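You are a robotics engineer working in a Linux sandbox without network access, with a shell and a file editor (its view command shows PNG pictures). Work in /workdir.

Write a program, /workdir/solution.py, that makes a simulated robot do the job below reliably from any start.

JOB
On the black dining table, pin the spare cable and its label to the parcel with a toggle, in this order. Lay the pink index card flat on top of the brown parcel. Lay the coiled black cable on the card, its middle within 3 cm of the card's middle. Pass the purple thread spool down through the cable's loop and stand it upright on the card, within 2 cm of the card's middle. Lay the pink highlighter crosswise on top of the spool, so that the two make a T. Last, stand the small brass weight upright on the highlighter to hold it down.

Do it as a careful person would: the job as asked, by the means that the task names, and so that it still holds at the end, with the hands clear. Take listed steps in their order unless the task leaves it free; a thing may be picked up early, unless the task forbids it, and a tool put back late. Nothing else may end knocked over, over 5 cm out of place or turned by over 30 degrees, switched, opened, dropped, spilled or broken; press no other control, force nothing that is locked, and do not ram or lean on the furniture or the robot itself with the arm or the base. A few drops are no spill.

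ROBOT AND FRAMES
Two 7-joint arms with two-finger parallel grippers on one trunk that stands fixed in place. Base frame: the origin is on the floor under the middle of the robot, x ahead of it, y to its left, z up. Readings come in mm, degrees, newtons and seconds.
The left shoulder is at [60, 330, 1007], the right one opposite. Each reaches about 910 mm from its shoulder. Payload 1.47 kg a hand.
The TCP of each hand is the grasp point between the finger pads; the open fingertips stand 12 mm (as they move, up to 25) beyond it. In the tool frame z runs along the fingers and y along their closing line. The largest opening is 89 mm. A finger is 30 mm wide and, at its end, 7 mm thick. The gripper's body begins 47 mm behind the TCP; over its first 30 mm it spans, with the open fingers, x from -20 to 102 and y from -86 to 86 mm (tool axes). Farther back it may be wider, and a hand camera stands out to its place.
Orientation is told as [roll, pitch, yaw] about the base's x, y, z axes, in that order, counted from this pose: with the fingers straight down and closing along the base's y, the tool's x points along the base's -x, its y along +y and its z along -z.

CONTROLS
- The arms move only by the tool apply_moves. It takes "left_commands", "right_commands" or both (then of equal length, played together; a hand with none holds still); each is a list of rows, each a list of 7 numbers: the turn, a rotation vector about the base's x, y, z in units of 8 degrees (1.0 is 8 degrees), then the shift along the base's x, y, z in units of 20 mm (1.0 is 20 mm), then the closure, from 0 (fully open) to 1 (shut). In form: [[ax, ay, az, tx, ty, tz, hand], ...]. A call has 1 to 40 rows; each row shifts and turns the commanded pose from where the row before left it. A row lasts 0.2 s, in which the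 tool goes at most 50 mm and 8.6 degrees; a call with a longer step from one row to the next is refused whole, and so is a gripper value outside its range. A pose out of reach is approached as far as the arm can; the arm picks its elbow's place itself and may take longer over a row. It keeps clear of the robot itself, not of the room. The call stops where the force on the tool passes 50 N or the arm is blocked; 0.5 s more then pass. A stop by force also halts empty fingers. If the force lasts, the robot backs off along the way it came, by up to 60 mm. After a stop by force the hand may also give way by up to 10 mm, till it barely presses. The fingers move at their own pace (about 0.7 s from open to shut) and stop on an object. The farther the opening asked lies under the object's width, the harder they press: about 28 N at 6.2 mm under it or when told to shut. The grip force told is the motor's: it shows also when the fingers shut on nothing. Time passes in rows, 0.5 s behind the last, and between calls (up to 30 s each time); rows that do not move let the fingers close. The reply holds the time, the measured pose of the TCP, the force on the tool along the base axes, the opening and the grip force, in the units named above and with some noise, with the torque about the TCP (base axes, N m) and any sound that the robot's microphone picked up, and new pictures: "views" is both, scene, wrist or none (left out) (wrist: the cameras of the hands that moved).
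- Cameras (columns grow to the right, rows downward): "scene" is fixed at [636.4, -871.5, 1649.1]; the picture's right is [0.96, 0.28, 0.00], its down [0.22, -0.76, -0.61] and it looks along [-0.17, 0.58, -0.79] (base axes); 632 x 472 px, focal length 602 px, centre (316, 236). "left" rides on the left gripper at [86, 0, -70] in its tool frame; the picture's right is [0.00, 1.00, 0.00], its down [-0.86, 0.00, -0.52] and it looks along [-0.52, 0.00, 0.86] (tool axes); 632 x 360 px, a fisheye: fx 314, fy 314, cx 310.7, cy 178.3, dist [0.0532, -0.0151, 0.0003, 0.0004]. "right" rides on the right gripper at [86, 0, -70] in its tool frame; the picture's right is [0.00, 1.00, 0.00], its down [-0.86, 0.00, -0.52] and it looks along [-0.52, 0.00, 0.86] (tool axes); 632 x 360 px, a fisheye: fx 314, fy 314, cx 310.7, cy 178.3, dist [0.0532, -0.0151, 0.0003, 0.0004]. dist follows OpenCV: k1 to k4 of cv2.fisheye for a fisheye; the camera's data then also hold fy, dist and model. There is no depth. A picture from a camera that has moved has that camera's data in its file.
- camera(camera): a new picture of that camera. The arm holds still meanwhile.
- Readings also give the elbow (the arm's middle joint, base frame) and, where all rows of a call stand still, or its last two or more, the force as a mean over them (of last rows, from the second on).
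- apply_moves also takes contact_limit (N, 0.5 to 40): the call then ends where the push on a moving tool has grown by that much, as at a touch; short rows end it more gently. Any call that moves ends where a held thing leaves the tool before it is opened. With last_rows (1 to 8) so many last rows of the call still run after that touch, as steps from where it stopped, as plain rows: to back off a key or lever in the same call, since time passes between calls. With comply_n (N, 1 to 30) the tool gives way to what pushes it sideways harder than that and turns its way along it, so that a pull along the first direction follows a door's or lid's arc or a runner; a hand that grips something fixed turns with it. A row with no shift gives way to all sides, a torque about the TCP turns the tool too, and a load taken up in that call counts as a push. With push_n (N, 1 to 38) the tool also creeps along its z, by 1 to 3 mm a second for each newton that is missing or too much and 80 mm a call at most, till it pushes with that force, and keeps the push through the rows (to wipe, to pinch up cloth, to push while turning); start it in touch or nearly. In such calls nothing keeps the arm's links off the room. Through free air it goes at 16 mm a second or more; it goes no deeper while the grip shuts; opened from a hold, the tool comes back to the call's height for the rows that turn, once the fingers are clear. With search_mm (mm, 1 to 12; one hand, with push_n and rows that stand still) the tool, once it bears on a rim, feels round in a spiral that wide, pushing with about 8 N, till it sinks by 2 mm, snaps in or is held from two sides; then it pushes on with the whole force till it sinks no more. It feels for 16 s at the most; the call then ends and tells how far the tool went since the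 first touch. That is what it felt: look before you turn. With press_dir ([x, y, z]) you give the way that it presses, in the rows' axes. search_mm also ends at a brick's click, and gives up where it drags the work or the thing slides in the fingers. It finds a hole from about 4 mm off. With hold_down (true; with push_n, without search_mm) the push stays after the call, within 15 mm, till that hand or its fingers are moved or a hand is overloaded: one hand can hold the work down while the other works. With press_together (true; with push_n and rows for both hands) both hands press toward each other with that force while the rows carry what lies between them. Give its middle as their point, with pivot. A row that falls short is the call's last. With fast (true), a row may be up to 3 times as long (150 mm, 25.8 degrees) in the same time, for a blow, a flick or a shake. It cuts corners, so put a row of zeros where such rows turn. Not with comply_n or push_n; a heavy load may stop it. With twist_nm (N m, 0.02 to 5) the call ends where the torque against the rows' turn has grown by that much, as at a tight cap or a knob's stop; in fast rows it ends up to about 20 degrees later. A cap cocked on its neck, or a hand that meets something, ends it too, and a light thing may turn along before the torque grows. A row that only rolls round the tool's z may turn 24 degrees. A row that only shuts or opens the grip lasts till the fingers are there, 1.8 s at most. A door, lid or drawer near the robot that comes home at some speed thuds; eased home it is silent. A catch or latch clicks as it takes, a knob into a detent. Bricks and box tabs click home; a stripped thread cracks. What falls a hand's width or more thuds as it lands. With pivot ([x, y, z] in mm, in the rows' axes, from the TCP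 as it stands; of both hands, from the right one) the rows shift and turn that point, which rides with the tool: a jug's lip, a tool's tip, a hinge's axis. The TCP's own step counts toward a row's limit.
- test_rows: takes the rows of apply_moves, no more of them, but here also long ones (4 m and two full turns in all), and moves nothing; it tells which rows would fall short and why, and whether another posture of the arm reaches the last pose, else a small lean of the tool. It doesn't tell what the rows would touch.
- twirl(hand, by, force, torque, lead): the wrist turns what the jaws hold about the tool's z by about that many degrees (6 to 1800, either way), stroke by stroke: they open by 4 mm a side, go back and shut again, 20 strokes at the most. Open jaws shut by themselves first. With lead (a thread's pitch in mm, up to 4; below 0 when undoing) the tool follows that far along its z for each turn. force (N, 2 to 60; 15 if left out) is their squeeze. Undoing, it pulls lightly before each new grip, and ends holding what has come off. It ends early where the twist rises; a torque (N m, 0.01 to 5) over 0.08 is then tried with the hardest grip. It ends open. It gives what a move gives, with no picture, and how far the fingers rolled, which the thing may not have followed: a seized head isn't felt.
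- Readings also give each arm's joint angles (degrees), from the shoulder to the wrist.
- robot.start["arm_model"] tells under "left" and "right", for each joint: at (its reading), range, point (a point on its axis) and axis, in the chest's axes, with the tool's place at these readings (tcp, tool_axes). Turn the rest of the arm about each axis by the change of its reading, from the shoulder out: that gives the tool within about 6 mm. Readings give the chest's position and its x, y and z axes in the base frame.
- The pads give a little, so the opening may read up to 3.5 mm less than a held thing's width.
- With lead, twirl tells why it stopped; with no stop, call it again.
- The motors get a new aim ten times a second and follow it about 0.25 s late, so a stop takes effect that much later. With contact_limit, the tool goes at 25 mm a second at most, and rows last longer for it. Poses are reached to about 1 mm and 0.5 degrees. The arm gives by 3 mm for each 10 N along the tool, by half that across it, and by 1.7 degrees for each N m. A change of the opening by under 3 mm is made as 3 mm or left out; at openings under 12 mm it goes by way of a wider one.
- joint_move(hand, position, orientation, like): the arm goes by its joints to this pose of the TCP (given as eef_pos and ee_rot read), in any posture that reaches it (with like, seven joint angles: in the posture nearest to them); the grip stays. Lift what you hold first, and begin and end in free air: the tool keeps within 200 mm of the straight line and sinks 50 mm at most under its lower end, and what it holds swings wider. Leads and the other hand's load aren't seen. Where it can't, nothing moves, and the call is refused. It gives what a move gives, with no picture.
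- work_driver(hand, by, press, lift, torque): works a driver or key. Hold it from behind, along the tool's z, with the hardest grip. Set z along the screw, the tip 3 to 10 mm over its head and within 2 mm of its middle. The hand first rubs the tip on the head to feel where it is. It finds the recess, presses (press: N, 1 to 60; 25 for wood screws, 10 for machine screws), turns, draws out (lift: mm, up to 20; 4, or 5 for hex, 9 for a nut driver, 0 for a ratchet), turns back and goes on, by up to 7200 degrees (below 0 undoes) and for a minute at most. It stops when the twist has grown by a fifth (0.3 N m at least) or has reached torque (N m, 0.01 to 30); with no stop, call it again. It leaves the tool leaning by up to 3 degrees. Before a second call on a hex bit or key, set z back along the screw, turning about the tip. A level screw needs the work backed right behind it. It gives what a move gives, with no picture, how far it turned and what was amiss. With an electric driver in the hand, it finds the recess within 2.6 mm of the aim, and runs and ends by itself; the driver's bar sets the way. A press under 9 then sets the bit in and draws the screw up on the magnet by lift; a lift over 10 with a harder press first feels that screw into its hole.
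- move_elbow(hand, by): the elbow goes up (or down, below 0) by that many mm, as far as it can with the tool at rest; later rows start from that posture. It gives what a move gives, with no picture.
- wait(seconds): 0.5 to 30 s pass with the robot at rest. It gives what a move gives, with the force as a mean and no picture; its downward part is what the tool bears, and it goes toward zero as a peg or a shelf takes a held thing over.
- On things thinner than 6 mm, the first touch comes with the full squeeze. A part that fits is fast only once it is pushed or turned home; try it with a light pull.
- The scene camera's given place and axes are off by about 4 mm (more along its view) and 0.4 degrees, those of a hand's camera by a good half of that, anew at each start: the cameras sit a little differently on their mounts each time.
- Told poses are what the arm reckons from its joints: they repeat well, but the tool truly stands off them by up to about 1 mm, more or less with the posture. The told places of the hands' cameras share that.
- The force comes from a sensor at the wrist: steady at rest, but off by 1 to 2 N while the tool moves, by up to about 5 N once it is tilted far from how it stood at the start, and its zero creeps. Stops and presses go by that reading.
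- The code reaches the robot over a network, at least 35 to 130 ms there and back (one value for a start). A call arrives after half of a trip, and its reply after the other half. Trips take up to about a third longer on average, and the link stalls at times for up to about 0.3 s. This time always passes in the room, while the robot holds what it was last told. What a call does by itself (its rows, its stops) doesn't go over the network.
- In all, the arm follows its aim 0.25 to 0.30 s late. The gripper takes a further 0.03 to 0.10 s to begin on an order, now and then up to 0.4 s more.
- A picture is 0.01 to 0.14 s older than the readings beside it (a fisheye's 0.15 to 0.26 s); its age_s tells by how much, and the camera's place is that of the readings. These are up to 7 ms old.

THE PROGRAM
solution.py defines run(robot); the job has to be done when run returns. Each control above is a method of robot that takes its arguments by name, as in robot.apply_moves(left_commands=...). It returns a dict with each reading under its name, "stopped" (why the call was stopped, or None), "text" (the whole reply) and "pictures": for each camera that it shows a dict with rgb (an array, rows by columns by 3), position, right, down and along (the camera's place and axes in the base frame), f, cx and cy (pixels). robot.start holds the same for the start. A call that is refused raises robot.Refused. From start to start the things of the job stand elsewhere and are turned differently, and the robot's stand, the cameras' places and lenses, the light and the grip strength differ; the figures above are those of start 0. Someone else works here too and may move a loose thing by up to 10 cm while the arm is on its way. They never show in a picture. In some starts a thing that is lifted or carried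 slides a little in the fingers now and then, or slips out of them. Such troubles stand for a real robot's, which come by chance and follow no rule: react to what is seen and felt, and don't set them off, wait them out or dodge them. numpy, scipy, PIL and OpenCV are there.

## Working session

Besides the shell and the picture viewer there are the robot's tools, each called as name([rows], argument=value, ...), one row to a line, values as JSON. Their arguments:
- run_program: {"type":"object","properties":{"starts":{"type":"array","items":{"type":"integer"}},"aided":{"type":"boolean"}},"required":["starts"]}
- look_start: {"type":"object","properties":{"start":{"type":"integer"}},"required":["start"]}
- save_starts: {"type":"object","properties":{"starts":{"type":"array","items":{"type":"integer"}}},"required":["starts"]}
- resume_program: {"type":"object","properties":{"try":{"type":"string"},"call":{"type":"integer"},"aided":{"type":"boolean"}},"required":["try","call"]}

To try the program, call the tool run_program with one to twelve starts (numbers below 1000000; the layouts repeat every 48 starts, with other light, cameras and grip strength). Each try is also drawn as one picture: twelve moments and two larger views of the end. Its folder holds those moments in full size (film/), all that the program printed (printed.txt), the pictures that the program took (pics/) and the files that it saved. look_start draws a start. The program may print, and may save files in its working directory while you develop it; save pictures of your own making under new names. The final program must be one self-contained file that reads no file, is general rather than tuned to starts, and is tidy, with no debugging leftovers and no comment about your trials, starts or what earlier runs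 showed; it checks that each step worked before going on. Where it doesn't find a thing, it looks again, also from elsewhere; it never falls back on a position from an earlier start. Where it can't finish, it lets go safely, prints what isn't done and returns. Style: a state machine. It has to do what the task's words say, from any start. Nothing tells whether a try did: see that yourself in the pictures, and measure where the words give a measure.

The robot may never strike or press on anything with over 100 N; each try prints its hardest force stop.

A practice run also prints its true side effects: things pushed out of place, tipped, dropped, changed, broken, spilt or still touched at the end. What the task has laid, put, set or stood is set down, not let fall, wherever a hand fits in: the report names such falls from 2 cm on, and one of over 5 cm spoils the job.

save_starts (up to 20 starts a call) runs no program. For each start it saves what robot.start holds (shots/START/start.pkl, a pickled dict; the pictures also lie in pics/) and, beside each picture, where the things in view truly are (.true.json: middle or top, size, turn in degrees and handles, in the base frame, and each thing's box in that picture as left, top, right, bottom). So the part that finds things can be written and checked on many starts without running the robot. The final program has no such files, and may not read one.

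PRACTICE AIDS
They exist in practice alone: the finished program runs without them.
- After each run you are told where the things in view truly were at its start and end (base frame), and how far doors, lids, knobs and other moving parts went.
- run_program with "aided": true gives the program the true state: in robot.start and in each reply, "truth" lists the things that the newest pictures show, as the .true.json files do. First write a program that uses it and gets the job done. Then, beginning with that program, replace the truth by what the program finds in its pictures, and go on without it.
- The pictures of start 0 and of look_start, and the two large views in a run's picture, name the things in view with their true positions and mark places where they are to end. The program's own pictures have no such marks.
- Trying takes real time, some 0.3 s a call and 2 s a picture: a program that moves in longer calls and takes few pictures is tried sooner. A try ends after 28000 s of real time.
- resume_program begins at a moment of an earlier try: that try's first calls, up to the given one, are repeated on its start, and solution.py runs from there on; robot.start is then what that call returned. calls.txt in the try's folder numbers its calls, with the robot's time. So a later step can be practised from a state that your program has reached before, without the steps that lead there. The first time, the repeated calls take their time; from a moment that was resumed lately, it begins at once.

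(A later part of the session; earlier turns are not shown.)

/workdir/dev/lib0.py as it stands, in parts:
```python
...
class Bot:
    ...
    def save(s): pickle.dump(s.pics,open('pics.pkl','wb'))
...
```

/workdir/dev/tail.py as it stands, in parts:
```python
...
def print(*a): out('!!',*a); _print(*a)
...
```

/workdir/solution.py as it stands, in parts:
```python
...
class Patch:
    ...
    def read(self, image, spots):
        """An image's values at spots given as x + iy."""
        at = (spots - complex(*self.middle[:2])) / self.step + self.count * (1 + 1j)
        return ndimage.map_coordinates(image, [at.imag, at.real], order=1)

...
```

run_program(starts=[1048,1050,1051,1052,1053,1054,1057,1058,1059,1062,1063,1068])

```text
start 1048: the program ran to its end; ended at 446 s after 342 calls; force stops 0; side effects: none; picture: runs/056_start1048/film.png
truly, at the start (base frame, mm): index card middle [669.0, -364.0, 741.0], turned 97.0 degrees; small parcel middle [664.0, -166.0, 757.0], turned 86.0 degrees; coiled cable middle [679.0, 78.0, 747.0], turned -90.0 degrees; thread spool middle [544.0, -262.0, 760.0], turned 101.0 degrees; highlighter middle [521.0, 69.0, 748.0], turned 116.0 degrees; brass weight middle [891.0, -183.0, 753.0], turned 84.0 degrees
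truly, at the end (base frame, mm): index card middle [664.0, -156.0, 776.0], turned 86.0 degrees; small parcel middle [664.0, -166.0, 757.0], turned 86.0 degrees; coiled cable middle [660.0, -169.0, 784.0], turned -103.0 degrees; thread spool middle [665.0, -151.0, 797.0], turned 96.0 degrees; highlighter middle [669.0, -151.0, 825.0], turned 142.0 degrees; brass weight middle [669.0, -150.0, 846.0], turned 90.0 degrees
truly, parts that move: reading lamp head turns from -50 (shut) to 0 (open) degrees: 0 at the start, 0 to 0 on the way, 0 at the end; reading lamp switch slides from 0 (shut) to 4 (open) mm: -0 at the start, -0 to -0 on the way, -0 at the end
index card: the right arm was stopped: stopped in row 6 (right hand): the held thing left the tool; the commanded pose is now the measured one
weight: the left arm was stopped: stopped in row 3 (left hand): the held thing left the tool; the commanded pose is now the measured one
All five things are in place.

start 1050: the program ran to its end; ended at 331 s after 243 calls; force stops 0; side effects: none; picture: runs/056_start1050/film.png
truly, at the start (base frame, mm): index card middle [469.0, -357.0, 741.0], turned 33.0 degrees; small parcel middle [674.0, -58.0, 757.0], turned 148.0 degrees; coiled cable middle [508.0, 162.0, 747.0], turned -90.0 degrees; thread spool middle [420.0, 26.0, 760.0], turned 54.0 degrees; highlighter middle [446.0, -46.0, 748.0], turned -170.0 degrees; brass weight middle [740.0, -187.0, 753.0], turned -8.0 degrees
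truly, at the end (base frame, mm): index card middle [671.0, -50.0, 776.0], turned 59.0 degrees; small parcel middle [674.0, -58.0, 757.0], turned 148.0 degrees; coiled cable middle [666.0, -63.0, 784.0], turned -107.0 degrees; thread spool middle [673.0, -45.0, 797.0], turned 33.0 degrees; highlighter middle [676.0, -43.0, 825.0], turned -155.0 degrees; brass weight middle [674.0, -43.0, 846.0], turned 1.0 degrees
truly, parts that move: reading lamp switch slides from 0 (shut) to 4 (open) mm: -0 at the start, -0 to -0 on the way, -0 at the end
All five things are in place.

start 1051: the program ran to its end; ended at 354 s after 243 calls; force stops 0; side effects: none; picture: runs/056_start1051/film.png
truly, at the start (base frame, mm): index card middle [469.0, -224.0, 741.0], turned 135.0 degrees; small parcel middle [736.0, 1.0, 757.0], turned 18.0 degrees; coiled cable middle [685.0, 205.0, 747.0], turned -90.0 degrees; thread spool middle [565.0, 105.0, 760.0], turned 39.0 degrees; highlighter middle [423.0, 278.0, 748.0], turned 89.0 degrees; brass weight middle [644.0, -200.0, 753.0], turned 46.0 degrees
truly, at the end (base frame, mm): index card middle [742.0, 1.0, 776.0], turned 16.0 degrees; small parcel middle [736.0, 1.0, 757.0], turned 18.0 degrees; coiled cable middle [736.0, -12.0, 784.0], turned -114.0 degrees; thread spool middle [745.0, 5.0, 797.0], turned 44.0 degrees; highlighter middle [747.0, 7.0, 825.0], turned 26.0 degrees; brass weight middle [747.0, 7.0, 846.0], turned 57.0 degrees
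truly, parts that move: reading lamp switch slides from 0 (shut) to 4 (open) mm: -0 at the start, -0 to -0 on the way, -0 at the end; reading lamp head turns from -50 (shut) to 0 (open) degrees: 0 at the start, 0 to 0 on the way, 0 at the end
All five things are in place.

start 1052: the program ran to its end; ended at 316 s after 243 calls; force stops 0; side effects: none; picture: runs/056_start1052/film.png
truly, at the start (base frame, mm): index card middle [427.0, -295.0, 741.0], turned 85.0 degrees; small parcel middle [637.0, -122.0, 757.0], turned 70.0 degrees; coiled cable middle [776.0, -45.0, 747.0], turned -90.0 degrees; thread spool middle [577.0, 132.0, 760.0], turned -145.0 degrees; highlighter middle [515.0, 264.0, 748.0], turned 81.0 degrees; brass weight middle [593.0, -328.0, 753.0], turned 37.0 degrees
truly, at the end (base frame, mm): index card middle [640.0, -116.0, 776.0], turned 71.0 degrees; small parcel middle [637.0, -122.0, 757.0], turned 70.0 degrees; coiled cable middle [637.0, -128.0, 784.0], turned -99.0 degrees; thread spool middle [637.0, -112.0, 797.0], turned -168.0 degrees; highlighter middle [639.0, -113.0, 825.0], turned 21.0 degrees; brass weight middle [639.0, -113.0, 846.0], turned 58.0 degrees
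truly, parts that move: reading lamp switch slides from 0 (shut) to 4 (open) mm: -0 at the start, -0 to -0 on the way, -0 at the end
All five things are in place.

start 1053: the program ran to its end; ended at 337 s after 244 calls; force stops 0; side effects: none; picture: runs/056_start1053/film.png
truly, at the start (base frame, mm): index card middle [618.0, -308.0, 741.0], turned 133.0 degrees; small parcel middle [727.0, -101.0, 757.0], turned -46.0 degrees; coiled cable middle [709.0, 226.0, 747.0], turned -90.0 degrees; thread spool middle [618.0, -13.0, 760.0], turned -105.0 degrees; highlighter middle [554.0, 134.0, 748.0], turned 142.0 degrees; brass weight middle [817.0, 1.0, 753.0], turned -180.0 degrees
truly, at the end (base frame, mm): index card middle [733.0, -100.0, 776.0], turned 146.0 degrees; small parcel middle [727.0, -101.0, 757.0], turned -46.0 degrees; coiled cable middle [723.0, -115.0, 784.0], turned -123.0 degrees; thread spool middle [738.0, -99.0, 797.0], turned -116.0 degrees; highlighter middle [740.0, -102.0, 825.0], turned 147.0 degrees; brass weight middle [740.0, -102.0, 846.0], turned 177.0 degrees
truly, parts that move: reading lamp head turns from -50 (shut) to 0 (open) degrees: 0 at the start, 0 to 0 on the way, 0 at the end; reading lamp switch slides from 0 (shut) to 4 (open) mm: -0 at the start, -0 to -0 on the way, -0 at the end
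All five things are in place.

start 1054: the program ran to its end; ended at 316 s after 241 calls; force stops 0; side effects: none; picture: runs/056_start1054/film.png
truly, at the start (base frame, mm): index card middle [579.0, -271.0, 741.0], turned -56.0 degrees; small parcel middle [508.0, 138.0, 757.0], turned -34.0 degrees; coiled cable middle [498.0, 355.0, 747.0], turned -90.0 degrees; thread spool middle [629.0, -21.0, 760.0], turned 43.0 degrees; highlighter middle [666.0, 266.0, 748.0], turned -67.0 degrees; brass weight middle [486.0, -5.0, 753.0], turned 79.0 degrees; marker pen middle [851.0, 141.0, 749.0], turned -90.0 degrees
truly, at the end (base frame, mm): index card middle [514.0, 134.0, 776.0], turned -25.0 degrees; small parcel middle [508.0, 138.0, 757.0], turned -34.0 degrees; coiled cable middle [502.0, 123.0, 784.0], turned -128.0 degrees; thread spool middle [514.0, 137.0, 797.0], turned 50.0 degrees; highlighter middle [519.0, 138.0, 825.0], turned -23.0 degrees; brass weight middle [517.0, 138.0, 846.0], turned 131.0 degrees
truly, parts that move: reading lamp head turns from -50 (shut) to 0 (open) degrees: 0 at the start, 0 to 0 on the way, 0 at the end; reading lamp switch slides from 0 (shut) to 4 (open) mm: -0 at the start, -0 to -0 on the way, -0 at the end
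All five things are in place.

start 1057: the program ran to its end; ended at 347 s after 255 calls; force stops 0; side effects: none; picture: runs/056_start1057/film.png
truly, at the start (base frame, mm): index card middle [651.0, -189.0, 741.0], turned -38.0 degrees; small parcel middle [586.0, 191.0, 757.0], turned -88.0 degrees; coiled cable middle [821.0, 10.0, 747.0], turned -90.0 degrees; thread spool middle [587.0, 31.0, 760.0], turned -53.0 degrees; highlighter middle [517.0, -88.0, 748.0], turned -98.0 degrees; brass weight middle [670.0, -56.0, 753.0], turned -11.0 degrees; marker pen middle [901.0, 140.0, 749.0], turned -90.0 degrees
truly, at the end (base frame, mm): index card middle [582.0, 186.0, 776.0], turned -81.0 degrees; small parcel middle [586.0, 191.0, 757.0], turned -88.0 degrees; coiled cable middle [582.0, 173.0, 784.0], turned -88.0 degrees; thread spool middle [583.0, 193.0, 797.0], turned -38.0 degrees; highlighter middle [583.0, 192.0, 825.0], turned -15.0 degrees; brass weight middle [584.0, 192.0, 846.0], turned 4.0 degrees
truly, parts that move: reading lamp switch slides from 0 (shut) to 4 (open) mm: -0 at the start, -0 to -0 on the way, -0 at the end
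cable: it has left the fingers
All five things are in place.

start 1058: the program ran to its end; ended at 353 s after 255 calls; force stops 0; side effects: none; picture: runs/056_start1058/film.png
truly, at the start (base frame, mm): index card middle [461.0, -218.0, 741.0], turned 116.0 degrees; small parcel middle [577.0, 54.0, 757.0], turned 128.0 degrees; coiled cable middle [428.0, 232.0, 747.0], turned -90.0 degrees; thread spool middle [422.0, 105.0, 760.0], turned -163.0 degrees; highlighter middle [391.0, -24.0, 748.0], turned -10.0 degrees; brass weight middle [796.0, 32.0, 753.0], turned 125.0 degrees; marker pen middle [801.0, 191.0, 749.0], turned -90.0 degrees
truly, at the end (base frame, mm): index card middle [570.0, 56.0, 776.0], turned 128.0 degrees; small parcel middle [577.0, 54.0, 757.0], turned 128.0 degrees; coiled cable middle [570.0, 44.0, 784.0], turned -104.0 degrees; thread spool middle [577.0, 59.0, 797.0], turned -161.0 degrees; highlighter middle [579.0, 56.0, 825.0], turned -28.0 degrees; brass weight middle [579.0, 56.0, 846.0], turned 112.0 degrees
truly, parts that move: reading lamp head turns from -50 (shut) to 0 (open) degrees: 0 at the start, 0 to 0 on the way, 0 at the end; reading lamp switch slides from 0 (shut) to 4 (open) mm: -0 at the start, -0 to -0 on the way, -0 at the end
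All five things are in place.

start 1059: the program ran to its end; ended at 371 s after 261 calls; force stops 0; side effects: none; picture: runs/056_start1059/film.png
truly, at the start (base frame, mm): index card middle [658.0, -193.0, 741.0], turned 98.0 degrees; small parcel middle [790.0, 125.0, 757.0], turned 119.0 degrees; coiled cable middle [636.0, 82.0, 747.0], turned -90.0 degrees; thread spool middle [787.0, -216.0, 760.0], turned -99.0 degrees; highlighter middle [506.0, 54.0, 748.0], turned -122.0 degrees; brass weight middle [700.0, -363.0, 753.0], turned -126.0 degrees
truly, at the end (base frame, mm): index card middle [795.0, 123.0, 776.0], turned 131.0 degrees; small parcel middle [790.0, 125.0, 757.0], turned 119.0 degrees; coiled cable middle [794.0, 108.0, 784.0], turned -91.0 degrees; thread spool middle [795.0, 130.0, 797.0], turned -81.0 degrees; highlighter middle [793.0, 130.0, 825.0], turned -147.0 degrees; brass weight middle [793.0, 130.0, 846.0], turned -93.0 degrees
truly, parts that move: reading lamp switch slides from 0 (shut) to 4 (open) mm: -0 at the start, -0 to -0 on the way, -0 at the end
All five things are in place.

start 1062: the program ran to its end; ended at 369 s after 255 calls; force stops 0; side effects: none; picture: runs/056_start1062/film.png
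truly, at the start (base frame, mm): index card middle [631.0, -249.0, 741.0], turned -173.0 degrees; small parcel middle [551.0, 147.0, 757.0], turned 155.0 degrees; coiled cable middle [713.0, 186.0, 747.0], turned -90.0 degrees; thread spool middle [734.0, -179.0, 760.0], turned -47.0 degrees; highlighter middle [472.0, 271.0, 748.0], turned 178.0 degrees; brass weight middle [811.0, -127.0, 753.0], turned -8.0 degrees
truly, at the end (base frame, mm): index card middle [554.0, 155.0, 776.0], turned -114.0 degrees; small parcel middle [551.0, 147.0, 757.0], turned 155.0 degrees; coiled cable middle [548.0, 142.0, 784.0], turned -113.0 degrees; thread spool middle [554.0, 160.0, 797.0], turned -17.0 degrees; highlighter middle [555.0, 161.0, 825.0], turned -135.0 degrees; brass weight middle [554.0, 160.0, 846.0], turned 21.0 degrees
truly, parts that move: reading lamp switch slides from 0 (shut) to 4 (open) mm: -0 at the start, -0 to -0 on the way, -0 at the end
All five things are in place.

start 1063: the program ran to its end; ended at 329 s after 229 calls; force stops 0; side effects: none; picture: runs/056_start1063/film.png
truly, at the start (base frame, mm): index card middle [540.0, -416.0, 741.0], turned -115.0 degrees; small parcel middle [647.0, -219.0, 757.0], turned 159.0 degrees; coiled cable middle [807.0, 93.0, 747.0], turned -90.0 degrees; thread spool middle [577.0, -35.0, 760.0], turned 167.0 degrees; highlighter middle [473.0, 232.0, 748.0], turned -74.0 degrees; brass weight middle [691.0, -394.0, 753.0], turned 2.0 degrees
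truly, at the end (base frame, mm): index card middle [653.0, -224.0, 776.0], turned 159.0 degrees; small parcel middle [647.0, -219.0, 757.0], turned 159.0 degrees; coiled cable middle [648.0, -234.0, 784.0], turned -119.0 degrees; thread spool middle [658.0, -219.0, 797.0], turned 148.0 degrees; highlighter middle [662.0, -220.0, 825.0], turned -170.0 degrees; brass weight middle [660.0, -220.0, 846.0], turned 13.0 degrees
truly, parts that move: reading lamp switch slides from 0 (shut) to 4 (open) mm: -0 at the start, -0 to -0 on the way, -0 at the end
All five things are in place.

start 1068: the program ran to its end; ended at 420 s after 309 calls; force stops 0; side effects: none; picture: runs/056_start1068/film.png
truly, at the start (base frame, mm): index card middle [615.0, -310.0, 741.0], turned -107.0 degrees; small parcel middle [851.0, -151.0, 757.0], turned 1.0 degrees; coiled cable middle [726.0, 218.0, 747.0], turned -90.0 degrees; thread spool middle [560.0, -42.0, 760.0], turned 22.0 degrees; highlighter middle [458.0, 210.0, 748.0], turned 96.0 degrees; brass weight middle [570.0, -194.0, 753.0], turned 88.0 degrees
truly, at the end (base frame, mm): index card middle [859.0, -154.0, 776.0], turned -178.0 degrees; small parcel middle [851.0, -151.0, 757.0], turned 1.0 degrees; coiled cable middle [850.0, -165.0, 784.0], turned -121.0 degrees; thread spool middle [861.0, -151.0, 797.0], turned 7.0 degrees; highlighter middle [863.0, -150.0, 825.0], turned 13.0 degrees; brass weight middle [861.0, -150.0, 846.0], turned 87.0 degrees
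truly, parts that move: reading lamp switch slides from 0 (shut) to 4 (open) mm: -0 at the start, -0 to -0 on the way, -0 at the end; reading lamp head turns from -50 (shut) to 0 (open) degrees: 0 at the start, 0 to 0 on the way, 0 at the end
cable: the left arm was stopped: stopped in row 1 (left hand): the held thing left the tool; the commanded pose is now the measured one
cable: the right arm was stopped: stopped in row 5 (right hand): the held thing left the tool; the commanded pose is now the measured one
All five things are in place.
```

```bash
cd /workdir; python3 - <<'E'
import glob, os, filecmp, re
from PIL import Image, ImageDraw
ds=[d for p in ('052','053','054','056') for d in sorted(glob.glob(f'runs/{p}_start*'))]
print(len(ds), all(filecmp.cmp(d+'/solution.py','solution.py',shallow=False) for d in ds))
slip=[];other={}
for d in ds:
    t=open(d+'/printed.txt').read().strip().split('\n'); s=d.split('start')[1]
    assert t[-1]=='All five things are in place.',d
    if any('left the' in l and ('tool' in l or 'fingers' in l) for l in t): slip.append(s)
    o=[l[:130] for l in t[:-1] if 'left the tool' not in l and 'left the fingers' not in l]
    if o: other[s]=o
print('slips',len(slip),slip)
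for k,v in other.items(): print(k,v)
ds=sorted(glob.glob('runs/056_start*'))
im=Image.new('RGB',(536*4,400*3)); dr=ImageDraw.Draw(im)
for k,d in enumerate(ds):
    f=sorted(glob.glob(d+'/film/*.png'))[-1]
    im.paste(Image.open(f).convert('RGB').resize((536,400)),((k%4)*536,(k//4)*400))
    dr.text(((k%4)*536+4,(k//4)*400+4),d[-4:],fill=(255,255,0))
im.save('/tmp/ends056.png')
E
```

```text
48 True
slips 18 ['1025', '1026', '1027', '1029', '1030', '1036', '1037', '1038', '1039', '1043', '1044', '1049', '1061', '1064', '1070', '1048', '1057', '1068']
1030 ['highlighter: it found no way there; nothing moved']
1046 ['weight: the fingers did not shut on it']
1056 ['index card: the slide was stopped: stopped in row 6 (right hand): the force on the tool passed its limit at 50 N (the readings are']
1061 ['weight: it is not where it was put', 'highlighter: it is not where it was put']
1066 ['index card: the slide was stopped: stopped in row 6 (right hand): the force on the tool passed its limit at 50 N (the readings are']
1069 ['index card: the fingers did not get hold of its side']
```

View /tmp/ends056.png

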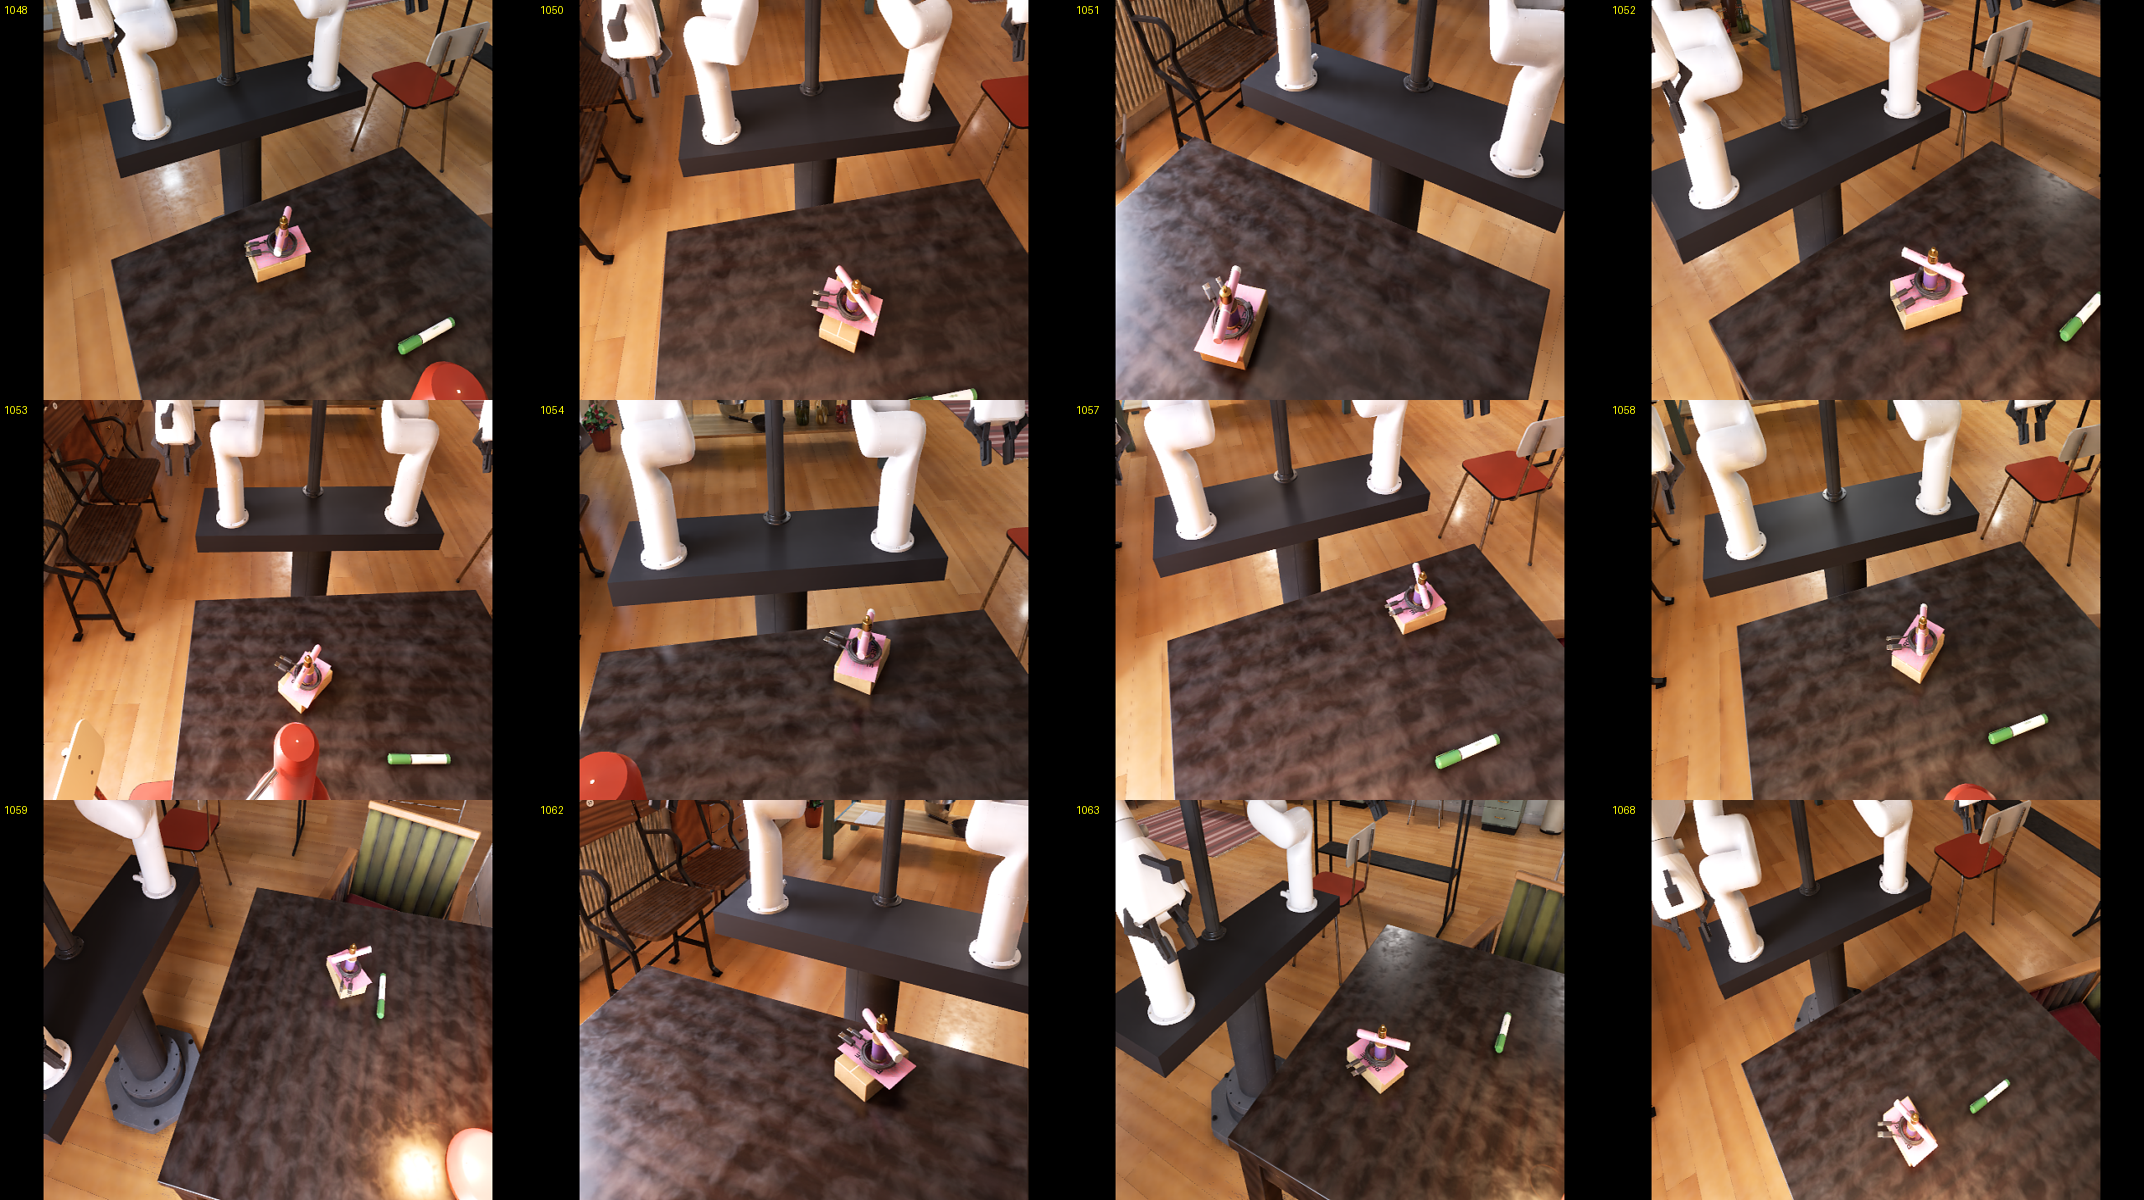

